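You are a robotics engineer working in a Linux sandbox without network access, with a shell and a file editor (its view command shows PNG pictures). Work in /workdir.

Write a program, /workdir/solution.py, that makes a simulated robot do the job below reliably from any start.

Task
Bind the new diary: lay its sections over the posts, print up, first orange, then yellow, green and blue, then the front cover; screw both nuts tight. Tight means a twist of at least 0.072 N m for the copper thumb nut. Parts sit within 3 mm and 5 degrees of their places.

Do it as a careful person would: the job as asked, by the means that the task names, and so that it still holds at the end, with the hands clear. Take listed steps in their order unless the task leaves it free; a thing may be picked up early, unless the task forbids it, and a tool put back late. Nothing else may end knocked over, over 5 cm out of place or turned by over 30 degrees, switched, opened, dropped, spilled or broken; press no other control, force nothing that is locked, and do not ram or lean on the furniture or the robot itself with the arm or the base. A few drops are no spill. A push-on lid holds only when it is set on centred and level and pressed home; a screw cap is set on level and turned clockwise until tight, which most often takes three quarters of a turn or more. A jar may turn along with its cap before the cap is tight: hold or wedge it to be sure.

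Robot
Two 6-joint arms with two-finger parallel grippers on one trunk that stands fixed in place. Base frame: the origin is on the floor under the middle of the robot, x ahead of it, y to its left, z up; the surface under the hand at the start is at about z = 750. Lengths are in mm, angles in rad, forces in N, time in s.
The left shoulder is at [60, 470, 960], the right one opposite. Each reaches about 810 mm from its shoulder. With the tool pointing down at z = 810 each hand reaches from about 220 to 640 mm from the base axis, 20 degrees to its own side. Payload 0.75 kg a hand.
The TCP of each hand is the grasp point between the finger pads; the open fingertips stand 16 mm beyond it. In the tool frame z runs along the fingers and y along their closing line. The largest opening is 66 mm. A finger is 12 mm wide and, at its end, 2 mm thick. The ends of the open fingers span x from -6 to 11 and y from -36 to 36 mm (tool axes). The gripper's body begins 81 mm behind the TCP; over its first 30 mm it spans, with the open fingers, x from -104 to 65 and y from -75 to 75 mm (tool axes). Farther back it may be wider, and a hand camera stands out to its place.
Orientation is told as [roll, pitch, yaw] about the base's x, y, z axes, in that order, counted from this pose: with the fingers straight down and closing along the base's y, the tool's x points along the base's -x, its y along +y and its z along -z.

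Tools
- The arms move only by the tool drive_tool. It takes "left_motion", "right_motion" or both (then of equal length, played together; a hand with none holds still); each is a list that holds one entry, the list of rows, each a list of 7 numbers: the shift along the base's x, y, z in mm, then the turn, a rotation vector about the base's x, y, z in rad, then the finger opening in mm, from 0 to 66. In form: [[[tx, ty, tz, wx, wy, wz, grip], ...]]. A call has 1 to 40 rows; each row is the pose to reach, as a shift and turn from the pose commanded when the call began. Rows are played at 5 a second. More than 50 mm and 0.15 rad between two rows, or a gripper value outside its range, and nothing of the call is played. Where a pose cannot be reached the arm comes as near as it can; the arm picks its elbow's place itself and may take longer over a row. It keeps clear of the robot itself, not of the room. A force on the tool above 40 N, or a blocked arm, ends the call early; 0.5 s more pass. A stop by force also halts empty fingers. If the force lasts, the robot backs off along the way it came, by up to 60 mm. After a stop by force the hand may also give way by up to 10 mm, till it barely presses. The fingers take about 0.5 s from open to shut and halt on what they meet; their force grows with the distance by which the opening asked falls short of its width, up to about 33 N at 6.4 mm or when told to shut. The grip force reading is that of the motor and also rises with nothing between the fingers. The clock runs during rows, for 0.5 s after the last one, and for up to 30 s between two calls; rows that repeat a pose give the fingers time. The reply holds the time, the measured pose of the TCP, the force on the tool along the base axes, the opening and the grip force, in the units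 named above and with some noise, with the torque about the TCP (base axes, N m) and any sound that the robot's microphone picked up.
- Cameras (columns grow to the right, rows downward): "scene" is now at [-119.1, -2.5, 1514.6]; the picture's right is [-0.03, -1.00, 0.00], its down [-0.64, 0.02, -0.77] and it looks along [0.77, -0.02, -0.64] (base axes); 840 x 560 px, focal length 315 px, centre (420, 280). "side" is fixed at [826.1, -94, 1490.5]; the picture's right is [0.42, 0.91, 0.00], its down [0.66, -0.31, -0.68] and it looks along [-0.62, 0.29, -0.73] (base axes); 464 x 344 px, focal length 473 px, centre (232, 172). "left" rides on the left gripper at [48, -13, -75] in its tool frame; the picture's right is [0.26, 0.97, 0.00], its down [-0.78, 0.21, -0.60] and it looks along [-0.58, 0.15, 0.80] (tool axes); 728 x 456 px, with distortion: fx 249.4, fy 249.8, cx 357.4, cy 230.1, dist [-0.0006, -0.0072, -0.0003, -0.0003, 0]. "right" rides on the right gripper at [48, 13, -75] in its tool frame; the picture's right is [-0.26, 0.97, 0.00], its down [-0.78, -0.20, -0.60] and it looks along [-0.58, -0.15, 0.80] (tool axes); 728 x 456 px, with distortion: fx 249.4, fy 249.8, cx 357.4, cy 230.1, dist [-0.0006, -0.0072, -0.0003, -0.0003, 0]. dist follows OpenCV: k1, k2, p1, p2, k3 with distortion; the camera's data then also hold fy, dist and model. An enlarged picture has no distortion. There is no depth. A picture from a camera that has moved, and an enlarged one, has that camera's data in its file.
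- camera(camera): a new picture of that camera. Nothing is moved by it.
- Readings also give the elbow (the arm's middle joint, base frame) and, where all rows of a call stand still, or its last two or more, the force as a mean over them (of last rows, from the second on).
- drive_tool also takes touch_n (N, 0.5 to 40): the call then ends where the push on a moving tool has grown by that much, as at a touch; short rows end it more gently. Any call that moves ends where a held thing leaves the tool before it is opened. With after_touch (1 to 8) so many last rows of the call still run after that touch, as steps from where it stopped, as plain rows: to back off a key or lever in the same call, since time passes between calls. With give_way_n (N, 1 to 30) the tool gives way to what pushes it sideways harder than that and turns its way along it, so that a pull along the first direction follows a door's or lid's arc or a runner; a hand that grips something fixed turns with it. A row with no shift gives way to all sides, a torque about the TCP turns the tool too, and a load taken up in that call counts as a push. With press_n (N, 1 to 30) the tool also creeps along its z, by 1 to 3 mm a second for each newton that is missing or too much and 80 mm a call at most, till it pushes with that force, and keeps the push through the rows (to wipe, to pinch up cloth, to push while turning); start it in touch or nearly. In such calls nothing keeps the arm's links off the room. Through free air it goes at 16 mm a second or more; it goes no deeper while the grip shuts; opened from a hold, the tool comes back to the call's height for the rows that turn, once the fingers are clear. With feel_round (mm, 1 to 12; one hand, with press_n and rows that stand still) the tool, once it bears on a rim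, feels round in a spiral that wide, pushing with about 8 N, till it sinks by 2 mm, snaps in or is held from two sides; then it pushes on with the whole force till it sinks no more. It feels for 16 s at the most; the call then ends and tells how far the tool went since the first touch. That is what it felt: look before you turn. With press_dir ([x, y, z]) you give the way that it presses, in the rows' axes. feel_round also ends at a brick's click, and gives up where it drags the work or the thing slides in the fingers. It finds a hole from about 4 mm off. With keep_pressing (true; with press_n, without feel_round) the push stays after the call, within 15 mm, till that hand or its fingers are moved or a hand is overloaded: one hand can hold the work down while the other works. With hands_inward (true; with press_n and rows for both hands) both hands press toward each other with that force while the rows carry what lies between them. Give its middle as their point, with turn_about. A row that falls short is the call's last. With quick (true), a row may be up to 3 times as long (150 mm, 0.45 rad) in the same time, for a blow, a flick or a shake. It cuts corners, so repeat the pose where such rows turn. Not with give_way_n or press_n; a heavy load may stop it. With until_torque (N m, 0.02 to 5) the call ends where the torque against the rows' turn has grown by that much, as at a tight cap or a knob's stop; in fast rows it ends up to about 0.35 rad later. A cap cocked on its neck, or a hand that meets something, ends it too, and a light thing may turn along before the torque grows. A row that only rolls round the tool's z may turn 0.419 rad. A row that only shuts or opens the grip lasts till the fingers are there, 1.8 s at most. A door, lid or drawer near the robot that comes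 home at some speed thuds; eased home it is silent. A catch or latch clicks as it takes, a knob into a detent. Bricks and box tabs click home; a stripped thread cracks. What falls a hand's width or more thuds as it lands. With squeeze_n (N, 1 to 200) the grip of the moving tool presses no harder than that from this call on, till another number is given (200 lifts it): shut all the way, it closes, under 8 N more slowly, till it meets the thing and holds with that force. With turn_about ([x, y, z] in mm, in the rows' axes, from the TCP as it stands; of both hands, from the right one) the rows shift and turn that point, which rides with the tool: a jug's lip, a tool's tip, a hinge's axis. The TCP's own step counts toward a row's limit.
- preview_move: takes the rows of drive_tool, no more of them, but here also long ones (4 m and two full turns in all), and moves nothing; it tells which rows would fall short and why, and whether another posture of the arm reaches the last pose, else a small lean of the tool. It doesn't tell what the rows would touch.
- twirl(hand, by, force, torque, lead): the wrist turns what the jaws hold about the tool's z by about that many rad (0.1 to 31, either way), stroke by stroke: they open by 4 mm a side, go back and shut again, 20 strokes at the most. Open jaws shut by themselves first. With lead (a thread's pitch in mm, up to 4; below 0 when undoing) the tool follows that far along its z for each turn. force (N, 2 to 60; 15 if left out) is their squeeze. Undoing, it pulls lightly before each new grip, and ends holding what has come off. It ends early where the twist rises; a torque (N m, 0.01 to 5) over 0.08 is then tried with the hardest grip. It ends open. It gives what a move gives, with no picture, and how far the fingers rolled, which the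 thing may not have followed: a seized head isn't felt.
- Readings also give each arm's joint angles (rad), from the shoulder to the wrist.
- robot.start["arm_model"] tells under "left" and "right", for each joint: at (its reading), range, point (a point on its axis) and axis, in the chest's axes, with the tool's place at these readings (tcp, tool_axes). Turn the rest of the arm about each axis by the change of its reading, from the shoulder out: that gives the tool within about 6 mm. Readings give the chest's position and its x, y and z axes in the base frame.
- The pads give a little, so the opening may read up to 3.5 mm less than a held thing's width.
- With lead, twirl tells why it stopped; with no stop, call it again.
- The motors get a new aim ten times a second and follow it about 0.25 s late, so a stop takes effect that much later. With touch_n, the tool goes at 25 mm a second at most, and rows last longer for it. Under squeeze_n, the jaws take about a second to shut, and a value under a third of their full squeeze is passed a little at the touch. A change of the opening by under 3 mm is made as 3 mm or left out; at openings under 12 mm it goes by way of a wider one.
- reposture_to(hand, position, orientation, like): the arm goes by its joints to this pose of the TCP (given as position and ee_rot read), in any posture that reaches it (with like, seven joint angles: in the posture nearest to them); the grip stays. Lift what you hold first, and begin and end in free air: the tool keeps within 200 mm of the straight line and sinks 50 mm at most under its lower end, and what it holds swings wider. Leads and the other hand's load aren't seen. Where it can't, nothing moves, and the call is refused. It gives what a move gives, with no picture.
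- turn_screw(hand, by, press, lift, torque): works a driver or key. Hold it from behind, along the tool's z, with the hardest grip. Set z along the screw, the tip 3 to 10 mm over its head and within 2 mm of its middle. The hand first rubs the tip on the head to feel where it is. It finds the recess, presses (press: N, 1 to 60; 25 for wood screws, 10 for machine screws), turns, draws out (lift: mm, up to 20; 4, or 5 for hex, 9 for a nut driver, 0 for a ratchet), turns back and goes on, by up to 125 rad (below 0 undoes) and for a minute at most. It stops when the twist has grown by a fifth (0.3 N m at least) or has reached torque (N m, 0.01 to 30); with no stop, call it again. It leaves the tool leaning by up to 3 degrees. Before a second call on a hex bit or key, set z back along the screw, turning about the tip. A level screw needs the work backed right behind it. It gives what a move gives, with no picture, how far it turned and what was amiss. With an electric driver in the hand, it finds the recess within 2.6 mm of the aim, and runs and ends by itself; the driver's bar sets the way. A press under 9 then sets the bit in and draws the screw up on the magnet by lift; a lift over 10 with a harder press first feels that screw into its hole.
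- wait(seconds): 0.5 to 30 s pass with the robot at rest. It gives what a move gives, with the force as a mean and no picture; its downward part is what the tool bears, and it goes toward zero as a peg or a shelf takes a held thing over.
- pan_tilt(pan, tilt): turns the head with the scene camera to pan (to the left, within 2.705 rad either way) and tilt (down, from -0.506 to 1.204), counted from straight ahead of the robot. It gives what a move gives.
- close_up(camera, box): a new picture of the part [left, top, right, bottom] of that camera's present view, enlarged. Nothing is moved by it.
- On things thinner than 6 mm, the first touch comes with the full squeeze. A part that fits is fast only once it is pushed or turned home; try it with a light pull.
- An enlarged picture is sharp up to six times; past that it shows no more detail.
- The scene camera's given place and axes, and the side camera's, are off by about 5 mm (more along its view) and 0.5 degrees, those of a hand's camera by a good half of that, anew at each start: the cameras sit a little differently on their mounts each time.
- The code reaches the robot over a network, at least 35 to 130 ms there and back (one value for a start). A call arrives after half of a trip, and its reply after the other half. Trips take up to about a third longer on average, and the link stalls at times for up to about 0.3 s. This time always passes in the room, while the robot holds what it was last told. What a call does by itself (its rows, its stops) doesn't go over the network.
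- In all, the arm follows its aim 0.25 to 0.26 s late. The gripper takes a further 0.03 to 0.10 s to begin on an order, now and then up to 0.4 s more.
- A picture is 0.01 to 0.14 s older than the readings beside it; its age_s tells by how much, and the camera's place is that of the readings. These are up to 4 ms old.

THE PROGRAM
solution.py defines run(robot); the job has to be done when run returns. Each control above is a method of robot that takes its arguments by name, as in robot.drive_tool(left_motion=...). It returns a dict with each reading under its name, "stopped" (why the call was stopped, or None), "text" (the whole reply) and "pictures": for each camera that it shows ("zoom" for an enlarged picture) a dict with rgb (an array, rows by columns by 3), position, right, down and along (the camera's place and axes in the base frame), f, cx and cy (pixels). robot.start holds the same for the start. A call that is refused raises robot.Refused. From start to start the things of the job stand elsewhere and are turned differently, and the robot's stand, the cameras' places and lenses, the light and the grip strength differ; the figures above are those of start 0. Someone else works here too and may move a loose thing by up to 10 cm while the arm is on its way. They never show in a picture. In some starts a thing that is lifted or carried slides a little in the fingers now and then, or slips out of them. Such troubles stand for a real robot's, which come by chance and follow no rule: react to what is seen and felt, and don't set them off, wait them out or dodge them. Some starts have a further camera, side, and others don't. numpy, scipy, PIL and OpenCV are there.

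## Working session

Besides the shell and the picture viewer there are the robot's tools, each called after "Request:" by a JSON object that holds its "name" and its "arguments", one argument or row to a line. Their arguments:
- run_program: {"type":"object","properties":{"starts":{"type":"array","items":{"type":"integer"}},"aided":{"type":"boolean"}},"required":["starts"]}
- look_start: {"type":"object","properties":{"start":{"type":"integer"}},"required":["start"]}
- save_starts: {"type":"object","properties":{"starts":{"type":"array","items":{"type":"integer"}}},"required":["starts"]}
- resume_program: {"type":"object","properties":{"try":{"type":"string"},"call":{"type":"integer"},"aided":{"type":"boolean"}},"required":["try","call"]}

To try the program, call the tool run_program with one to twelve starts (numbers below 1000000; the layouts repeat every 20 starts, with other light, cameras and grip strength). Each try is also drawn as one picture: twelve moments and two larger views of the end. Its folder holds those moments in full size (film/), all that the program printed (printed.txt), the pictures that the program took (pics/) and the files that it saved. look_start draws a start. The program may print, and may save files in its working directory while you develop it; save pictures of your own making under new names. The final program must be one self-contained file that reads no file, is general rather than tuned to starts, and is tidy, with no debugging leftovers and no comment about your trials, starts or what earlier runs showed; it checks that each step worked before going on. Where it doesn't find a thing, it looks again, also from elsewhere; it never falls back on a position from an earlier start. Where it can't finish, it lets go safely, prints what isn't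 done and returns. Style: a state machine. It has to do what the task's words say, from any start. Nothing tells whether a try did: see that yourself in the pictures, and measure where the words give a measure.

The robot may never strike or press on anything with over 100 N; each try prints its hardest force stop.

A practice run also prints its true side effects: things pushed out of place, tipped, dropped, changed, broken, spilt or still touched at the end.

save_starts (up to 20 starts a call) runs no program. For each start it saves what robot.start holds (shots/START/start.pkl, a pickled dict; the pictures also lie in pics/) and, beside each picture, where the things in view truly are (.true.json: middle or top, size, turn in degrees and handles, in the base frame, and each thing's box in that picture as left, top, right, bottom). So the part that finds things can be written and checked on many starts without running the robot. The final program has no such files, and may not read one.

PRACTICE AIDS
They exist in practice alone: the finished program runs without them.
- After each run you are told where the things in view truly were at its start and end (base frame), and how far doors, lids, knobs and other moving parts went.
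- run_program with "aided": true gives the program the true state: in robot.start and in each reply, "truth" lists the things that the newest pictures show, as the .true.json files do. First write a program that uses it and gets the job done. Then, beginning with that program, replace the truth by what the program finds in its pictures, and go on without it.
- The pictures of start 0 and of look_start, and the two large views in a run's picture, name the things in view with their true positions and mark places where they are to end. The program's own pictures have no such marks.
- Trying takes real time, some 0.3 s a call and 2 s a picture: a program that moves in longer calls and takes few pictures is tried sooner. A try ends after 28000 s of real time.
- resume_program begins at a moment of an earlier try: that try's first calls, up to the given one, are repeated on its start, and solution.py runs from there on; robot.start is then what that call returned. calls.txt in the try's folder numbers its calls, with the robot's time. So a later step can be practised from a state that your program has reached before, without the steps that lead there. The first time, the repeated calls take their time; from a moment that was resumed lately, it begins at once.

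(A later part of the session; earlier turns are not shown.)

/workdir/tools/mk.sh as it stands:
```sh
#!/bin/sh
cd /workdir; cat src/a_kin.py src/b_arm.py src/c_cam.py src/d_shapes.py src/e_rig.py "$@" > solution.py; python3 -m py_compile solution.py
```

```bash
cd /workdir; cp -r src tmp/keep/src_v17; tools/mk.sh src/f_job.py; cp solution.py tmp/keep/final_v17.py; wc solution.py; awk 'length>120' solution.py | wc -l; python3 -m pyflakes solution.py 2>&1 | head; grep -n -i -E 'debug|truth|trial|start [0-9]' solution.py | head; cat src/f_job.py | sed -n 1,480p
```

```text
 2016 11483 98841 solution.py
0
python3.13: No module named pyflakes


# ---------------------------------------------------------------- grasps

def direction(degrees):
    return np.array([np.cos(np.radians(degrees)), np.sin(np.radians(degrees)), 0])


# Tool poses in a part's frame: the left hand takes a corner, the right hand the fore edge.
LEFT_GRASP = frame(-Z, direction(140), [63, -41, 0])
RIGHT_GRASP = frame(Z, direction(68), [-20, -44, 0])
HAND_OVER_POSE = Pose(np.c_[Y, -Z, -X], [320, -30, 962])
CRADLE_GRASP, CRADLE_WALL = frame(X, Y - Z, [-74.5, -67, -20]), 28.0

# Rough joint angles that select the arm's posture.
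LEFT_AT_SORTER = np.array([1.5, 0.2, 0, 1.8, -0.9, 1.2, 1.8])
LEFT_AT_HAND_OVER = np.array([0.8, 0.2, 0, 1.8, 0.9, 0.7, -1.3])
RIGHT_AT_HAND_OVER = np.array([0.9, 0.2, 0, 1.5, 0.3, 1.2, -0.7])
RIGHT_AT_CRADLE = np.array([0.6, 0.4, 0, 2.0, 2.4, 1.2, -1.4])

NUT_OPENING = 34.0
RELAY_SPOTS = [*((x, y, -CRADLE_HEIGHT) for x in range(-80, 101, 15) for y in range(100, 180, 15)),
               *((x, -160, -CRADLE_HEIGHT) for x in (10, 35, 60))]
ALL_YAWS = range(0, 360, 10)
TILTS = range(-48, 41, 4)    # degrees that the hand can lean with its finger tips on the desk


@cache
def hand_points(opening):
    return np.vstack([a + share * (b - a) for solid in hand_solids(opening)
                      for a, b in solid.corners[solid.edges[:, 2:]] for share in np.linspace(0, 1, 9)])


def nut_grasp(tilt):
    """Tool pose in a nut's frame, leaning by so many degrees, with the finger tips level with the underside."""
    axes = rot(Y * np.radians(tilt)) @ TOOL_DOWN
    tool = Pose(axes, 7 * Z - (2.5 if tilt else 0.0) * axes[:, 0])
    return tool.advanced(-tool([[-5, 0, 16], [10, 0, 16]])[:, 2].min() / axes[2, 2])


def clearance(points, obstacles):
    """A lower bound on the distance of the points from the obstacles."""
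    return min((pose.inv()(points) @ solid.planes[:, :3].T + solid.planes[:, 3]).max(1).min()
               for solids, pose in obstacles for solid in solids)


def roomiest_grasp(arm, place, tilt, obstacles, yaws=ALL_YAWS):
    """The tool pose round a nut at the place that leaves the hand most room, or None."""
    tools = [flat_pose(place, yaw) @ nut_grasp(tilt) for yaw in yaws]
    rated = [(min(clearance(tool(hand_points(NUT_OPENING)), obstacles), 25), tool)
             for tool in tools if not arm.overreach(tool, 3).any()]
    rated.sort(key=lambda entry: (-entry[0], entry[1].R[0] @ [1, 0, -3]))
    return first(tool for room, tool in rated if room > 3 and unstrained(arm.upright(tool)))


def ways_to_pass(axis):
    """Yaws and lean for taking up a nut with this axis, and the lean for setting it down; the best come first.

    A change of lean gives a tumbled nut a quarter turn towards upright.
    """
    least_first = sorted(TILTS, key=abs)
    if axis[2] > 0.5:
        return [(ALL_YAWS, tilt, tilt) for tilt in least_first]
    if axis[2] < -0.5:
        return [(ALL_YAWS, tilt, TILTS[0] if tilt > 26 else tilt) for tilt in (*TILTS[:-5:-1], *least_first)]
    yaw = np.degrees(np.arctan2(axis[1], axis[0]))
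    crosswise = [yaw + quarter + slack for quarter in range(0, 360, 90) for slack in (0, -15, 15)]
    return [([yaw], tilt, TILTS[0]) for tilt in TILTS[-3::-1]] + [(crosswise, tilt, tilt) for tilt in least_first]


def unstrained(q):
    return q is not None and abs(q[6]) < 2.8


def offering(arm, grasp):
    """Joints at which the left arm, with this grasp, holds a part out to the right hand; or None."""
    seed = np.r_[LEFT_AT_HAND_OVER[:6], LEFT_AT_HAND_OVER[6] + np.pi * (grasp.R[2, 1] > 0)]
    postures = (arm.solve(HAND_OVER_POSE.shifted(lift * Z) @ grasp, seed) for lift in (0, 30, 60))
    return first(q for q in postures if q is not None and arm.lowest(q) > FREE_AIR)


def edge_grasp(rig, part, pose, obstacles):
    """How a toppled part can be taken by an edge: arm, joints to set out from, grasp, tool pose and opening.

    Where the part lies too low for a square grasp, the fingers come at a slant, and it rights itself when lifted.
    """
    at_head = [frame(side * Z, direction(angle), [part.half[0] - 9, y, 0])
               for angle in (155, 140, 170, 125, 185, 112, 100) for y in range(-42, 43, 7) for side in (-1, 1)]
    apart = {grasp: min(clearance(grasp(hand_points(26)), [(hand_solids(26), RIGHT_GRASP)]), 15) for grasp in at_head
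             if clearance(grasp(hand_points(26)), [(part.solids, Pose())]) > 3}
    grasps = [(rig.left, grasp) for grasp in sorted(apart, key=apart.get, reverse=True)
              if apart[grasp] > 7 and offering(rig.left, grasp) is not None]
    grasps.append((rig.right, RIGHT_GRASP))
    for slant in np.radians(sorted(range(-56, 57, 8), key=abs)):
        opening = 16 + 22 * np.tan(abs(slant))
        closing = np.unique(np.vstack([hand_points(gap) for gap in np.arange(opening, part.thickness, -8)]), axis=0)
        tools = [pose @ grasp @ Pose(rot(X * slant)) for _, grasp in grasps]
        rooms = np.array([min(clearance(tool(closing), obstacles), 6) for tool in tools])
        for index in np.argsort(-rooms, kind="stable")[:np.sum(rooms > 2)]:
            (arm, grasp), tool, ready = grasps[index], tools[index], tools[index].advanced(-45)
            q = arm.setting_out(arm.raised(ready, 130), ready, tool, arm.raised(tool, 100), arm.raised(tool, 200))
            if q is not None:
                return arm, q, grasp, tool, opening
    raise Trouble(f"no hand can get at {part.name}")


# ---------------------------------------------------------------- the job

TIGHT = 0.072           # N m
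TWIST_DOUBT = 0.04      # N m by which a twist measured at the motor may be off
STROKE = 0.75 * np.pi   # the wrist rolls from -STROKE to STROKE, so each grip lies across the one before
FIRST_TURN = 0.6        # rad, enough for the thread to catch
SEAT = POSTS[0, 2] - 1.2
COVER_PRINT = patch(70, 29, 0.7) + [0, 19, STACK_HEIGHT]
POST_VIEW = 36.0        # from this height over a post the hand sees its tip past a held nut
ROLLING_RANGE = 220.0   # how far beyond the work area a lost nut is looked for
MOST_STEPS, MOST_SETBACKS = 150, 12


class State(Enum):
    SURVEY = auto()
    CALIBRATE = auto()
    CHOOSE = auto()
    FETCH = auto()
    RETRIEVE = auto()
    HAND_OVER = auto()
    THREAD = auto()
    LOWER = auto()
    CHECK_PART = auto()
    PRESS_DOWN = auto()
    SLIDE_CRADLE = auto()
    FIND_NUT = auto()
    PICK_NUT = auto()
    PASS_NUT = auto()
    SET_NUT = auto()
    RUN_DOWN = auto()
    RETURN_TO_NUT = auto()
    TIGHTEN = auto()
    RESEAT_BOOK = auto()
    RECOVER = auto()
    FINISH = auto()


class Binder:
    """The state machine; each state is a method of the same name that returns the next state."""

    def __init__(self, robot):
        self.rig = Rig(robot)
        self.left, self.right = self.rig.arms
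        self.cradle = self.sorter = None     # poses on the desk
        self.slots = {}                      # by part: where it stands in the sorter
        self.calibrated = False
        self.held = None                     # pose of the carried thing in the tool's frame
        self.lost_at = None                  # pose at which the present part slipped out of a hand
        self.presses = 0                     # how often the present part has been pushed down its posts
        self.laid = []                       # poses of the parts on the posts, in the cradle's frame
        self.loose_nuts, self.relay = [], None
        self.post = None                     # number of the post that is being worked on
        self.screwed, self.twists = {}, {}   # by post: height of the nut's underside, twist that it has borne
        self.floors = {}                     # by post: height of the hand when its finger tips touch the cover
        self.idle_twists = []                # what the wrist's motor gives when it turns freely
        self.slide, self.slid = np.zeros(3), np.zeros(3)
        self.way_home, self.reseats = None, 0    # the move that would put a strayed book back into the cradle
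        self.failed = []

    def run(self, state=State.SURVEY):
        for _ in range(MOST_STEPS):
            if state is State.FINISH or len(self.failed) > MOST_SETBACKS or self.failed[-3:] == [State.FIND_NUT] * 3:
                break
            try:
                state = getattr(self, state.name.lower())()
            except (Trouble, ValueError) as trouble:    # a picture that shows nothing leaves the sums without data
                print(f"{state.name}: {trouble}")
                self.failed.append(state)
                state = State.RECOVER
        self.finish()

    # ---- what is known

    @property
    def part(self):
        return PARTS[len(self.laid)]

    @property
    def table(self):
        return self.cradle.p[2] - CRADLE_HEIGHT if self.cradle else TABLE

    @property
    def stack_top(self):
        return sum(part.thickness for part in PARTS[:len(self.laid)])

    def on_post(self, post, height):
        return self.cradle([*POSTS[post, :2], height])

    def arm_bodies(self):
        return self.left.bodies() + self.right.bodies()

    def stack(self):
        return ([(part.solids, self.cradle @ pose) for part, pose in zip(PARTS, self.laid)]
                + [(NUT, Pose(None, self.on_post(post, height))) for post, height in self.screwed.items()])

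    def rest_of_sorter(self):
        return filled_sorter({part: self.slots[part] for part in PARTS[len(self.laid) + 1:]}), self.sorter

    def surroundings(self):
        return [(CRADLE, self.cradle), (SORTER, self.sorter), *self.stack(), *self.arm_bodies()]

    def place_of(self, nut):
        """The point of the desk, or of the cover, under a nut's middle."""
        middle, cover = nut(Z * NUT_HEIGHT / 2), self.cradle.p[2] + STACK_HEIGHT
        on_book = middle[2] > cover and np.all(np.abs(self.cradle.inv()(middle))[:2] < PARTS[-1].half[:2])
        return np.r_[middle[:2], cover if on_book else self.table]

    def put_cradle(self, pose):
        self.cradle = flat_pose([*pose.p[:2], self.table + CRADLE_HEIGHT], np.degrees(rotvec(pose.R)[2]))

    # ---- looking

    def park(self, *arms):
        for arm in arms:
            rest = arm.upright(Pose(TOOL_DOWN, [270, 440 * np.sign(arm.kin.shoulder[1]), 1030]))
            if np.abs(rest - arm.wish).max() > 0.1:
                arm.rise()
                arm.swing(rest)

    def overlook(self, arm, target, distance, margin, steepest=90):
        """A view of the target from a hand, as steep as the arm can manage; None if it is out of reach."""
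        bearing = np.degrees(np.arctan2(*(target - arm.kin.shoulder)[1::-1]))
        q = first(camera_posture(arm, target, bearing, elevation, distance + farther)
                  for elevation in range(steepest, 40, -5) for farther in (0, 40, 80))
        if q is None or not arm.grip:
            return None
        arm.grip = 66
        arm.swing(q)
        return self.rig.look(target, arm, margin)

    def desk_views(self, border=20):
        """The desk as the head sees it, and then, for as long as more is asked for, as the hands see it.

        The hands look at the far side at a slant, which keeps them clear of tall things that stand there.
        """
        self.park(self.right, self.left)
        corners = np.array([DESK.min(0), DESK.max(0), DESK.min(0) * [1, -1, 1]]) + Z * TABLE
        yield self.rig.look(corners, margin=20 + border)
        for arm, other, side in ((self.right, self.left, -1), (self.left, self.right, 1)):
            for x, y, steepest in ((300, 60, 90), (480, 60, 50), (500, 250, 55), (300, 250, 90), (380, 480, 75)):
                self.park(other)
                view = self.overlook(arm, np.array([x, side * y, self.table]), 330, 150, steepest)
                if view:
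                    yield view

    def find_cradle(self):
        for view in self.desk_views():
            around = self.arm_bodies()
            fit = max((Fit([view], CRADLE, guess, on_desk(8, 4),
                           around + [(part.solids, guess @ pose) for part, pose in zip(PARTS, self.laid)])
                       for guess in [self.cradle, *cradle_guesses(view, self.table)] if guess),
                      key=lambda fit: fit.quality)
            if fit.quality > 0.55:
                self.put_cradle(fit.pose)
                self.park(self.right, self.left)
                return
        raise Trouble("the cradle was not found")

    def find_book(self):
        """Find the cradle with all parts laid; if the book has crept out of it, go by the front cover instead."""
        self.find_cradle()
        home, cover, place = self.cradle, PARTS[-1], self.cradle @ self.laid[-1]
        view, around = self.rig.look(place(cover.corners), None, 30), [(CRADLE, home), *self.arm_bodies()]
        with suppress(Trouble):
            place = locate(cover.name, [view], cover.solids, place, on_desk(3, 2), around, 0.5)
        book, self.way_home = place @ self.laid[-1].inv(), None
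        if np.abs(book(POSTS) - home(POSTS))[:, :2].max() > 5:
            self.put_cradle(book)
            self.way_home = home @ self.cradle.inv()

    def watch_posts(self):
        """Bring the left camera to where it sees the spine from the side."""
        spine = self.cradle(POSTS.mean(0))
        self.left.grip = 66
        self.left.swing(first(camera_posture(self.left, spine, -80, elevation, distance)
                              for elevation in (38, 30) for distance in range(220, 600, 20)))

    def sight_cradle(self, views, part_pose):
        """Note where the cradle stands now, and put the views in line with it."""
        around = self.arm_bodies() + self.stack() + [(self.part.solids, part_pose)]
        self.put_cradle(locate("the cradle", views, CRADLE, self.cradle, on_desk(1, 0.6), around, 0.5))
        for view in views:
            fit = Fit([view], CRADLE, self.cradle, spread(0.7, 0.15), around)
            view.pose = self.cradle @ fit.pose.inv() @ view.pose

    def sight_part(self, guess):
        """The present part's pose, measured against the cradle from the head and from the left hand."""
        rig, part = self.rig, self.part
        points = np.vstack([guess(part.corners), self.cradle(corners_of(CRADLE))])
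        views = [rig.look(points, None, 8), rig.look(points, self.left, 8)]
        self.sight_cradle(views, guess)
        around = self.arm_bodies() + self.stack() + [(CRADLE, self.cradle)]
        return locate(part.name, views, part.solids, guess, spread(2, 2), around)

    def sight_holes(self):
        """Measure how the right hand holds the part; returns its holes' places from the tops of the posts."""
        seen = self.sight_part(self.right.pose @ self.held)
        self.held = self.right.pose.inv() @ seen
        return (self.cradle.inv() @ seen)(self.part.holes) - POSTS

    def sight_nut(self, arm, nut, doubt):
        """How far a nut lies from the pose at which it is expected."""
        view = self.rig.look(nut(5 * Z), arm, 15 + 4 * doubt)
        fit = Fit([view], NUT, nut, spread([doubt, doubt, 0.1], 0), arm.bodies(), spacing=3)
        if fit.quality < 0.22 or fit.support < 8 or np.linalg.norm(fit.pose.p - nut.p) > 9:
            raise Trouble("the nut is not where it was expected")
        return fit.pose.p - nut.p

    def inspect_nut(self, place):
        """The pose of the nut nearest to the place, from a close look by the nearer hand; None if there is none."""
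        arm, other = sorted(self.rig.arms, key=lambda arm: np.linalg.norm(place - arm.kin.shoulder))
        self.park(other)
        view = self.overlook(arm, place, 240, 50)
        blobs = nut_sized_blobs(view, self.table, ROLLING_RANGE) if view else ()
        return first(tumbled_nut(view, blob, self.surroundings())
                     for blob in sorted(blobs, key=lambda blob: np.linalg.norm(blob - place)))

    # ---- getting ready

    def survey(self):
        self.park(self.right, self.left)
        self.rig.prepare_cameras()
        self.find_cradle()
        return State.CALIBRATE

    def calibrate(self):
        """Each hand looks at the cradle from many sides, which shows how far its joints read wrong."""
        rig, cradle = self.rig, self.cradle
        sightings = [Sighting(rig, None, cradle)]
        for arm in rig.arms:
            reach = cradle.p - arm.kin.shoulder
            bearing, side = np.degrees(np.arctan2(reach[1], reach[0])), np.sign(reach[1])
            for turn, elevation, roll in ((0, 75, -100), (-40, 50, -40), (35, 45, 0), (0, 85, 0),
                                          (0, 40, 20), (-35, 65, 70), (30, 60, 110), (0, 75, 150)):
                q = first(camera_posture(arm, cradle.p, bearing + side * turn, elevation - 0.12 * farther,
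                                         230 + farther, side * roll) for farther in range(0, 290, 20))
                if q is not None:
                    arm.swing(q)
                    sightings.append(Sighting(rig, arm, cradle))
            self.park(arm)
        sightings = [sighting for sighting in sightings if sighting.quality > 0.65]
        while all(sum(s.arm is arm for s in sightings) >= count for arm, count in zip((None, *rig.arms), (1, 4, 4))):
            self.cradle, misfits = adjust(rig, cradle, sightings)
            if misfits.max() < 4.5:
                self.calibrated = True
                return State.CHOOSE
            del sightings[misfits.argmax()]
        raise Trouble("the cameras do not agree on the cradle")

    def choose(self):
        """The next piece of work."""
        if len(self.laid) < len(PARTS):
            return State.FETCH
        self.post = first(post for post in (*self.screwed, 1, 0) if post not in self.twists)
        if self.post is None:
            self.slide = -self.slid
            return State.SLIDE_CRADLE if np.linalg.norm(self.slid) > 12 else State.FINISH
        self.find_book()    # it may have turned along with a tight nut
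        if self.way_home and self.twists and self.reseats < 2:
            return State.RESEAT_BOOK
        tool = Pose(None, self.cradle(POSTS[self.post])) @ nut_grasp(0)
        if self.right.overreach(tool, 14).any():
            self.slide = -self.right.overreach(tool, 30)
            return State.SLIDE_CRADLE
        return State.RETURN_TO_NUT if self.post in self.screwed else State.FIND_NUT

    # ---- laying the parts

    def find_sorter(self):
        """Returns a close view of the sorter. Its slots are told apart at first, while all of them are filled."""
        parts = PARTS[len(self.laid):]
        known = {part: y for part, y in self.slots.items() if part in parts}
        for view in self.desk_views():
            guesses = sorter_guesses(view, self.table, parts)
            if known:
                moved = [pose @ Pose(None, Y * (slots[parts[-1]] - known[parts[-1]])) for pose, slots in guesses]
                guesses = [(pose, known) for pose in (self.sorter, *moved)]
            fit, slots = max(((Fit([view], filled_sorter(slots), guess, on_desk(8, 4), self.arm_bodies()), slots)
                              for guess, slots in guesses), key=lambda entry: entry[0].quality)
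            if fit.quality > 0.42:
                self.park(self.right, self.left)
                close = self.rig.look(fit.pose(corners_of(filled_sorter(slots))))
                with suppress(Trouble):
                    pose, slots = (fit.pose, known) if known else tell_slots(close, fit.pose, parts)
                    self.sorter = locate("the sorter", [close], filled_sorter(slots), pose, on_desk(3, 2),
                                         self.arm_bodies())
                    self.slots = slots
                    return close
        raise Trouble("the sorter with the remaining parts was not found")

    def fetch(self):
        """The left hand draws the part out of the sorter."""
        rig, left, part = self.rig, self.left, self.part
        view = self.find_sorter()
        around = [self.rest_of_sorter()]
        standing = locate(part.name, [view], part.solids, self.sorter @ part.in_slot(self.slots[part]),
                          in_sorter(part), around + self.arm_bodies(), 0.7 if self.lost_at else 0.4)
        if self.lost_at and abs(standing.R[2, 2]) > 0.26:
            return State.RETRIEVE
        ready = (standing @ LEFT_GRASP).advanced(-45)
        left.grip = 26
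        left.swing(left.solve(ready.shifted(Z * 50), LEFT_AT_SORTER))
        left.move(ready, speed=10)
        view = rig.look(standing([[74, -52, 0], [74, 10, 0], [0, -52, 0]]), left)
        standing = locate(part.name, [view], part.solids, standing, sideways(standing), around + self.arm_bodies(), 0.3)
        self.take_part(left, standing, LEFT_GRASP)
        left.berth = left.wish
        left.rise()
        left.confirm()
        return State.HAND_OVER

    def retrieve(self):
        """Take up a part that has slipped and toppled."""
        rig, part = self.rig, self.part
        middle = np.r_[self.lost_at.p[:2], self.table + 50]
        self.park(self.right, self.left)
        views = [view for view in (rig.look(middle, None, 190), self.overlook(self.left, middle, 330, 190)) if view]
        things = [self.rest_of_sorter(), (CRADLE, self.cradle), *self.stack()]
        pose = fallen_part(views, part, self.lost_at, self.table, things + self.arm_bodies())
        things += [(TRUNK, Pose()), (DESK_TOP, Pose(None, self.table * Z))]
        arm, q, grasp, tool, opening = edge_grasp(rig, part, pose, things)
        self.park(self.left if arm is self.right else self.right)
        arm.grip = opening
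        arm.swing(q)
        arm.move(tool.advanced(-45), speed=10)
        self.close_in(arm, tool)
        with suppress(Trouble):    # it sits right only when it has been lifted
            arm.grasp(part.thickness, part.name)
        self.held, arm.cargo, arm.berth = grasp.inv(), grasp.inv()(part.corners), arm.wish
        arm.rise()
        arm.confirm()
        return State.HAND_OVER if arm is self.left else State.THREAD

    def close_in(self, arm, tool):
        arm.move(tool.advanced(-36), speed=8)
        arm.settle(tool.advanced(-36).p, tolerance=2.5)
        arm.move(tool, speed=8)
        arm.settle(tool.p, tolerance=1.0)

    def take_part(self, arm, pose, grasp):
        self.close_in(arm, pose @ grasp)
        arm.grasp(self.part.thickness, self.part.name)
        self.held = arm.pose.inv() @ pose
        arm.cargo = self.held(self.part.corners)

    def hand_over(self):
        """The right hand takes the part by its fore edge, so that it can lay it down print up."""
        rig, left, right, part = self.rig, self.left, self.right, self.part
        left.swing(offering(left, self.held.inv()))
        offered = left.pose @ self.held
        view = rig.look(offered(part.corners))
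        offered = locate(part.name, [view], part.solids, offered, in_fingers(offered), self.arm_bodies())
        ready = (offered @ RIGHT_GRASP).advanced(-45)
        right.grip = 26
        right.swing(right.solve(ready.shifted(-70 * Y), RIGHT_AT_HAND_OVER))
        right.move(ready)
        view = rig.look(offered([[-74, -52, 0], [30, -52, 0], [-20, 50, 0]]), right)
        offered = locate(part.name, [view], part.solids, offered, sideways(offered), self.arm_bodies(), 0.3)
        self.take_part(right, offered, RIGHT_GRASP)
        right.berth = right.solve(self.tool_for_holes_at(POSTS[0, 2]), RIGHT_AT_CRADLE)
        left.release(26)
        left.move(left.goal.advanced(-50), left.goal.advanced(-50).shifted(120 * Y))
        right.confirm()
        return State.THREAD

    def tool_for_holes_at(self, height, lean=0.1):
        """The holes stand on the posts' lines, with the fore edge raised so that the hand clears stack and desk."""
        turn = rot(-X * max(lean, (30 - height) / 171))
        holes = Pose(turn, [0, POSTS[0, 1], height]) @ Pose(None, -self.part.holes.mean(0))
        return self.cradle @ holes @ self.held.inv()

    def thread(self):
        """Bring the holes over the tops of the posts; if they bear on them, lift and try a little aside."""
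        right, part, top = self.right, self.part, POSTS[0, 2]
```

```bash
cd /workdir; sed -n 480,930p src/f_job.py
```

```text
        right, part, top = self.right, self.part, POSTS[0, 2]
        right.swing(right.solve(self.tool_for_holes_at(top + 110), RIGHT_AT_CRADLE))
        self.watch_posts()
        self.sight_cradle([self.rig.look(self.cradle(corners_of(CRADLE)), self.left)], right.pose @ self.held)
        right.move(self.tool_for_holes_at(top + 14), speed=10)
        for aside in (0 * X, 0 * X, X, -X, Y, -Y):
            self.sight_holes()
            right.move(self.tool_for_holes_at(top + 4), speed=3)
            right.settle(self.cradle(POSTS.mean(0) + 4 * Z), self.held(part.holes.mean(0)), 1.0, (1, 1, 0.4))
            self.sight_holes()
            right.move(self.tool_for_holes_at(top + 3), speed=3)
            right.sink(self.cradle(POSTS.mean(0) + aside - 5 * Z), self.held(part.holes.mean(0)), 0.5)
            if self.sight_holes()[:, 2].max() < -1.8:
                return State.LOWER
            right.relax()
            right.move(right.goal.shifted(10 * Z), speed=3)
        raise Trouble(f"{part.name} does not go over the posts")

    def lower(self):
        """Slide the part down the posts; the light cover would not drop the last bit, so it is taken right down."""
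        right = self.right
        right.relax()
        right.move(self.tool_for_holes_at(self.stack_top + 3, 0.14), speed=1.5)
        if self.part is PARTS[-1]:
            right.sink(self.cradle([0, POSTS[0, 1], self.stack_top - 2]), self.held(self.part.holes.mean(0)))
            right.relax()
        right.release(self.part.thickness + 6)
        right.move(right.goal.shifted(self.cradle.R @ [-5, -42, 5]), speed=5)
        right.rise()
        return State.CHECK_PART

    def check_part(self):
        part = self.part
        place = Pose(None, [0, POSTS[0, 1] - part.holes[0, 1], self.stack_top + part.half[2]])
        seen = self.sight_part(self.cradle @ place)
        seen = self.cradle.inv() @ seen
        error = place.step_to(seen)
        if np.linalg.norm(error[:2]) < 3 and abs(error[2]) < 3 and np.linalg.norm(error[3:]) < np.radians(5):
            self.laid.append(seen)
            self.lost_at, self.presses = None, 0
            return State.CHOOSE
        if np.linalg.norm(error[:2]) < 8 and error[2] > 0 and self.presses < 2:
            return State.PRESS_DOWN
        raise Trouble(f"{part.name} does not lie in its place")

    def press_down(self):
        """A part that hangs askew on the posts is pushed down between them with the finger tips."""
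        right, top = self.right, self.stack_top + self.part.thickness
        print(f"PRESS_DOWN: {self.part.name} hangs on the posts")
        self.presses += 1
        posts = [(NUT, Pose(None, tip)) for tip in self.cradle(POSTS - NUT_HEIGHT * Z)]
        tool = first(roomiest_grasp(right, self.cradle([0, POSTS[0, 1] - 4, top]), tilt, posts)
                     for tilt in sorted(TILTS, key=abs))
        if tool is None:
            raise Trouble("the right hand cannot get between the posts")
        self.park(self.left)
        right.grip = 14
        self.descend(right, tool, POSTS[0, 2] + self.part.thickness + 6 - top)
        right.sink(tool.p - 4 * Z, tolerance=2.5)
        right.rise()
        self.park(right)
        self.watch_posts()
        return State.CHECK_PART

    # ---- the nuts

    def slide_cradle(self):
        """Draw the cradle nearer when a post is beyond the arm's length, and push it back afterwards."""
        right = self.right
        self.find_cradle()
        before, tool = self.cradle.p, self.cradle @ CRADLE_GRASP
        right.grip = 50
        right.swing(right.upright(tool.advanced(-40).shifted(130 * Z)))
        right.move(tool.advanced(-40), speed=10)
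        right.settle(tool.advanced(-40).p, tolerance=2.0)
        right.move(tool, speed=6)
        right.grasp(CRADLE_WALL, "the cradle")
        right.move(right.goal.shifted(self.slide), speed=3)
        right.release(50)
        right.move(right.goal.advanced(-40), speed=6)
        self.find_cradle()
        self.slid += self.cradle.p - before
        if np.linalg.norm(self.cradle.p - before - self.slide) > 12:
            raise Trouble("the cradle did not slide as planned")
        return State.CHOOSE

    def obstacles(self):
        """What a hand has to keep clear of when it takes the first of the loose nuts."""
        book = [box((-89, 89), (-65, 67), (-CRADLE_HEIGHT, 0), "brown")]
        if self.loose_nuts[0].p[2] < self.cradle.p[2]:
            book.append(box((-77, 77), (-56, 56), (0, STACK_HEIGHT), "navy"))
        nuts = [*self.loose_nuts[1:], *(Pose(None, place) for place in self.cradle(POSTS - 6 * Z))]
        return [(book, self.cradle), ([Solid(corners_of(SORTER), "wood")], self.sorter), (TRUNK, Pose()),
                *((NUT, nut) for nut in nuts)]

    def nut_on_cover(self):
        """The pose of a nut that has dropped onto the cover, or None; only its ribs tell it from the copper print."""
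        for x in (-36, 36):
            middle = np.array([x, 0, STACK_HEIGHT])
            view = self.overlook(self.right, self.cradle(middle), 240, 60)
            points = middle + patch(38, 52, 1.0) + NUT_TOP * Z
            points = points[np.linalg.norm(points[:, None] - POSTS, axis=2).min(1) > 13]
            top = ribbed_top(view, self.cradle(points)) if view else None
            if top is not None:
                return resting_nut(top - NUT_TOP * Z)
        return None

    def find_nut(self):
        """Nuts stand upright on the desk, but after a setback one may have tumbled, and then it needs a close look."""
        border = ROLLING_RANGE if State.FIND_NUT in self.failed else 20
        for view in self.desk_views(border):
            fits = [Fit([view], NUT, resting_nut(place), spread([2, 2, 0.2], 0), self.surroundings(), spacing=2.5)
                    for place in nut_sized_blobs(view, self.table, border)]
            fits.sort(key=lambda fit: (-min(fit.quality, 0.7), np.linalg.norm(fit.pose.p - self.right.kin.shoulder)))
            self.loose_nuts = [fit.pose for fit in fits if fit.quality > (0.2 if self.failed else 0.45)]
            while self.loose_nuts:
                if self.failed:
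                    self.loose_nuts[0] = self.inspect_nut(self.loose_nuts[0].p)
                if self.loose_nuts[0]:
                    return State.PICK_NUT
                del self.loose_nuts[0]
        self.park(self.left)
        self.loose_nuts = [self.nut_on_cover()]
        if not self.loose_nuts[0]:
            raise Trouble("no loose nut was found")
        return State.PICK_NUT

    def plan_pick(self):
        """The arm, its grasp, and where it sets the nut down again unless the right hand can take it upright."""
        nut, obstacles = self.loose_nuts[0], self.obstacles()
        place, axis = self.place_of(nut), nut.R[:, 2]
        tool = axis[2] > 0.5 and roomiest_grasp(self.right, place, 0, obstacles)
        if tool:
            return self.right, tool, None
        brink = (self.cradle(corners_of(CRADLE)) - self.slid)[:, 0].min()    # the desk surely reaches this far
        spots = [spot for spot in self.cradle(RELAY_SPOTS)
                 if spot[0] > brink and clearance([spot + 5 * Z], obstacles) > 32
                 and not self.right.overreach(Pose(TOOL_DOWN, spot), 12).any()
                 and roomiest_grasp(self.right, spot, 0, obstacles)]

        @cache
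        def relay(arm, tilt):
            return first(roomiest_grasp(arm, spot, tilt, obstacles)
                         for spot in sorted(spots, key=lambda spot: np.linalg.norm(spot - arm.kin.shoulder)))

        for yaws, tilt, last_tilt in ways_to_pass(axis):
            for arm in (self.right, self.left):
                tool = roomiest_grasp(arm, place, tilt, obstacles, yaws)
                if tool and relay(arm, last_tilt):
                    return arm, tool, relay(arm, last_tilt)
        raise Trouble("no hand can get at the nut")

    def descend(self, arm, tool, height, seed=None):
        """Come down from free air to the given height above a tool pose."""
        above = arm.raised(tool, FREE_AIR + 25 - tool.p[2])
        arm.swing(arm.upright(above) if seed is None else arm.solve(above, seed))
        arm.move(arm.raised(tool, (above.p[2] - tool.p[2] + height) / 2), arm.raised(tool, height), speed=10)

    def touch_down(self, arm, tool):
        """Feel for the desk with the finger tips, and ease off so that they can slide on it."""
        if abs(arm.sink(tool.p - 8 * Z, tolerance=0.9) - tool.p[2]) > 6:
            raise Trouble(f"the {arm.side} hand does not come down on the desk")
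        arm.relax()

    def sight_held_nut(self):
        """The nut's pose in the right hand; a nut that has slid far is to be set back and taken anew."""
        right, nut = self.right, self.right.pose @ self.held
        right.confirm()
        view = self.rig.look(nut(2 * Z), right, 25)
        fit = Fit([view], NUT, nut, spread([1, 0.5, 3], 0.2, axes=right.pose.R), right.bodies(), 2)
        held = right.pose.inv() @ fit.pose
        if held.p[2] > nut_grasp(0).p[2] + 4.5:
            self.held, self.relay = held, right.true_pose(right.berth)
            raise Trouble("the nut has slid in the fingers")
        return held

    def pick_nut(self):
        arm, tool, self.relay = self.plan_pick()
        self.park(self.left if arm is self.right else self.right)
        arm.grip = NUT_OPENING
        self.descend(arm, tool, 26)
        shift = self.sight_nut(arm, self.loose_nuts[0], 4)
        nut, tool = self.loose_nuts[0].shifted(shift), tool.shifted(shift)
        arm.move(tool.shifted(19 * Z), tool.shifted(6 * Z), speed=5)
        self.touch_down(arm, tool)
        self.held = arm.pose.inv() @ nut
        self.held = self.held.shifted(-Y * self.held(Z * NUT_HEIGHT / 2))
        arm.grasp(NUT_HEIGHT if abs(self.held.R[1, 2]) > 0.7 else NUT_WIDTH, "the nut")
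        arm.berth = arm.wish
        arm.rise()
        arm.confirm()
        if self.relay:
            return State.PASS_NUT
        self.sight_held_nut()
        return State.SET_NUT

    def pass_nut(self):
        """Set the nut down beside the cradle, where the right hand can take it from straight above."""
        arm = self.left if self.left.laden else self.right
        axis = (self.relay @ self.held).R[:, 2]
        lowest = (self.relay @ self.held)(corners_of(NUT))[:, 2].min()
        tool = self.relay.shifted(Z * max(self.table - lowest, 0))
        self.descend(arm, tool, 7)
        self.touch_down(arm, tool)
        place, sure = self.place_of(arm.pose @ self.held), arm.holds and axis[2] > 0.99 and not self.failed
        arm.settle(arm.pose.p + 1.2 * Z, tolerance=0.8, weights=(0.3, 0.3, 1))
        arm.release(NUT_OPENING)
        arm.rise()
        self.loose_nuts[0] = resting_nut(place) if sure else self.inspect_nut(place)
        return State.PICK_NUT if self.loose_nuts[0] else State.FIND_NUT

    def stroke_start(self, height):
        """Joints that hold a nut on the present post with the wrist wound back."""
        q = self.right.upright(Pose(None, self.on_post(self.post, height)) @ nut_grasp(0))
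        if q is None:
            raise Trouble("the right arm does not reach the post")
        return np.r_[q[:6], -STROKE]

    def sight_post(self):
        """Measure where the present post's tip is; returns whether it is in view."""
        tip = Pose(None, self.cradle(POSTS[self.post]))
        views, hand = [self.rig.look(tip.p, self.right, 25)], self.right.bodies()
        fits = (Fit(views, POST_TIP, tip, spread([doubt, doubt, 0.1], 0), hand, 2) for doubt in (2, 5))
        fit = max(fits, key=lambda fit: fit.quality - 0.02 * np.linalg.norm(fit.pose.p - tip.p))
        if fit.quality < 0.3 + 0.02 * np.linalg.norm(fit.pose.p - tip.p):
            return False
        self.put_cradle(self.cradle.shifted(fit.pose.p - tip.p))
        return True

    def set_nut(self):
        """Press the nut lightly onto its post and give it a first turn; if it does not catch, try a little aside."""
        right, q = self.right, self.stroke_start(POSTS[0, 2])
        self.descend(right, right.true_pose(q), POST_VIEW, q)
        lookout = right.goal
        for aside in (0 * X, 0 * X, -1.3 * X, 1.3 * X, -1.3 * Y, 1.3 * Y):
            self.held = self.sight_held_nut()
            if not self.sight_post():
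                raise Trouble("the post is not where it was expected")
            underside, target = self.held.p, self.cradle(POSTS[self.post]) + lookout.R @ aside
            right.move(right.goal.shifted(target + 7 * Z - right.goal(underside)), speed=4)
            right.settle(target + 6 * Z, underside, 1.5)
            self.screwed[self.post] = SEAT
            with suppress(Trouble):
                right.sink(target - 6 * Z, underside, 0.5)
                right.roll(FIRST_TURN - STROKE, 0.12)
                if self.nut_has_caught():
                    return State.RUN_DOWN
            right.roll(-FIRST_TURN / 2 - STROKE, 0.12)
            right.move(right.goal.shifted(8 * Z), lookout, speed=4)
            if right.laden:
                del self.screwed[self.post]
        raise Trouble("the nut does not go onto the post")

    def nut_has_caught(self):
        """Ease the nut off the post and draw it a little towards the fore edge; the book follows if it has caught."""
        rig, right, underside, way = self.rig, self.right, self.held.p, self.cradle.R[:, 1]
        right.confirm()
        right.relax()
        start, stance = right.pose(underside), (right.wish, right.extra.copy())
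        before = rig.look(start, right, 50)
        with suppress(Trouble):
            right.settle(start + 1.2 * Z, underside, 0.7, (0.3, 0.3, 1))
            right.settle(start + 1.2 * Z - 4 * way, underside, 1.2)
        right.confirm()
        after = rig.look(right.pose(underside), right, 50)
        if drift(before, after, self.cradle(COVER_PRINT), way, [*right.bodies(), (NUT, right.pose @ self.held)]) > 1.6:
            return False
        right.go_back(*stance)    # turned under a sideways pull, the nut would creep out of the fingers
        right.sink(right.pose(underside) - 5 * Z, underside, 1.0)
        self.put_cradle(self.cradle.shifted(right.pose(underside) - self.cradle(POSTS[self.post])))
        return True

    def grip_point(self):
        """Where the hand takes the screwed nut, with the finger tips clear of the cover."""
        return self.on_post(self.post, self.floors.get(self.post, STACK_HEIGHT + 16) + 4)

    def sight_screwed_nut(self):
        nut = Pose(None, self.on_post(self.post, self.screwed[self.post]))
        self.put_cradle(self.cradle.shifted(self.sight_nut(self.right, nut, 2.5)))

    def grip_screwed_nut(self):
        self.sight_screwed_nut()
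        right, target = self.right, self.grip_point()
        if right.pose.p[2] > target[2] + 8:
            right.move(Pose(right.goal.R, target + 16 * Z), Pose(right.goal.R, target + 3 * Z), speed=5)
        right.settle(target, tolerance=0.9, weights=(1, 1, 0.7))
        right.grasp(NUT_WIDTH, "the nut")
        right.relax(7.0)    # the least pull would lift the book out of the cradle

    def wind_back(self):
        """Let go of the screwed nut and turn the open hand back for the next stroke."""
        right = self.right
        right.relax()
        right.release(NUT_OPENING)
        if self.post not in self.floors:
            floor = right.sink(self.grip_point() - 9 * Z, tolerance=1.5) - self.cradle.p[2]
            self.floors[self.post] = np.clip(floor, STACK_HEIGHT + 14, STACK_HEIGHT + 19)
            right.relax()
        right.settle(self.grip_point(), tolerance=1.5, weights=(0.5, 0.5, 1))
        right.relax()
        right.roll(-STROKE, 0.4)

    def hover_over_post(self):
        q = self.stroke_start(STACK_HEIGHT)
        self.right.grip = NUT_OPENING
        self.descend(self.right, self.right.true_pose(q), 28, q)

    def return_to_nut(self):
        """Go on with a nut that was left on its post, unless it was barely on and the post turns out to be bare."""
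        self.hover_over_post()
        with suppress(Trouble):
            self.sight_screwed_nut()
            return State.TIGHTEN
        if self.screwed[self.post] < SEAT - 2 * PITCH or not self.sight_post():
            raise Trouble("the nut is not seen on its post")
        del self.screwed[self.post]
        return State.FIND_NUT

    def reseat_book(self):
        """Push the book back into the cradle by a tight nut, which is tried again afterwards."""
        right = self.right
        print("RESEAT_BOOK: the book has crept out of the cradle")
        self.post, self.reseats = self.twists.popitem()[0], self.reseats + 1
        self.hover_over_post()
        self.grip_screwed_nut()
        right.relax()
        tool = self.way_home @ right.pose
        tool = tool.shifted(2 * unit(tool.p - right.pose.p))
        right.move(tool, speed=1.5)
        right.settle(tool.p, tolerance=1.5, weights=(1, 1, 0.3))
        right.relax()
        right.release(NUT_OPENING)
        right.rise()
        return State.CHOOSE

    def count_turn(self, angle):
        self.screwed[self.post] = max(self.screwed[self.post] - PITCH * angle / (2 * np.pi), STACK_HEIGHT)

    def run_down(self):
        """Turn the nut stroke by stroke until it resists; that may slacken the other nut, which is tried again."""
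        right, post, snags = self.right, self.post, 0
        self.twists, right.berth = {}, None
        for _ in range(18):
            before = right.joints[6]
            ran_free = right.roll(STROKE, 0.14, until_torque=TIGHT * (1 + snags / 3))
            self.count_turn(right.joints[6] - before)
            if ran_free:
                self.idle_twists.append(right.read("torque")[2])
            snagged = not ran_free and self.screwed[post] > STACK_HEIGHT + PITCH / 4 and snags < 3
            if snagged:
                snags += 1
                self.floors.pop(post, None)
            self.wind_back()
            if not ran_free and not snagged:
                return State.TIGHTEN
            self.grip_screwed_nut()
        raise Trouble("the nut does not run down its post")

    def tighten(self):
        """Turn the nut on in small steps until its twist, less that of the idle wrist, is surely enough."""
        right = self.right
        self.idle_twists.append(right.twist_after(0.25))
        idle = max(self.idle_twists[-1], np.median(self.idle_twists))
        self.grip_screwed_nut()
        for turn in (0.16, *[0.08] * 6):
            twist = right.twist_after(turn) - idle
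            self.count_turn(turn)
            if twist > TIGHT + TWIST_DOUBT:
                self.twists[self.post] = twist
                right.release(NUT_OPENING)
                right.rise()
                return State.CHOOSE
        self.wind_back()
        self.grip_screwed_nut()
        return State.RUN_DOWN

    # ---- setbacks and the end

    def withdraw(self, arm):
        """Open the hand a little, draw it off whatever it is near and lift it."""
        arm.release(arm.grip or min(66.0, max(arm.gap + 10, 14.0)))
        if arm.goal.R[2, 2] > -0.9:
            with suppress(Trouble):
                arm.move(arm.goal.advanced(-40), speed=5)
        arm.rise()

    def recover(self):
        """Get the hands into free air and go on from what they hold."""
        left, right = self.left, self.right
        laying, lost_before = len(self.laid) < len(PARTS), self.lost_at is not None
        carrier = first(arm for arm in self.rig.arms if arm.berth is not None and arm.laden)
        for arm in (right, left):
            if arm is not carrier:
                self.lost_at = arm.pose @ self.held if len(arm.cargo) else self.lost_at
                self.withdraw(arm)
                self.park(arm)
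        if not self.calibrated:
            return State.SURVEY
        if carrier is left:
            left.rise()
            return State.HAND_OVER if laying else State.PASS_NUT
        if carrier is right and not laying:
            if not self.relay and (not right.holds or self.failed.count(State.SET_NUT) % 2 == 0):
                self.relay = right.true_pose(right.berth)
            if self.relay:
                right.rise()
                return State.PASS_NUT
        if not laying:
            self.find_book()
            return State.SET_NUT if carrier else State.CHOOSE
        self.find_cradle()
        if carrier:
            return State.THREAD
        looked_twice = self.failed[-2:] == [State.CHECK_PART] * 2
        if self.failed[-1] in (State.THREAD, State.LOWER, State.CHECK_PART, State.PRESS_DOWN) and not looked_twice:
            self.watch_posts()
            return State.CHECK_PART
        return State.RETRIEVE if lost_before and self.failed[-1] is State.FETCH else State.CHOOSE

    def finish(self):
        """Set down whatever is still held, clear the hands and say how the job stands."""
        for arm in (self.right, self.left):
            if arm.berth is not None:
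                with suppress(Trouble):
                    arm.rise()
                    arm.swing(arm.solve(arm.raised(arm.true_pose(arm.berth), 130), arm.berth))
                    arm.move(arm.true_pose(arm.berth).shifted(2 * Z), speed=5)
            with suppress(Trouble):
                if arm.lowest(arm.wish) < FREE_AIR - 10 or not arm.grip:
                    self.withdraw(arm)
                self.park(arm)
        if np.linalg.norm(self.slid) > 25:
            self.slide = -self.slid
            with suppress(Trouble):
                self.slide_cradle()
        undone = [f"{part.name} is not on the posts" for part in PARTS[len(self.laid):]]
        undone += [f"the {name} nut is not {'tight' if post in self.screwed else 'on its post'}"
                   for post, name in enumerate(("near", "far")) if post not in self.twists]
        if undone:
            print("Not done: " + "; ".join(undone) + ".")
        else:
            print("The diary is bound; the nuts bear {:.2f} and {:.2f} N m.".format(*self.twists.values()))


def run(robot):
    Binder(robot).run()
```

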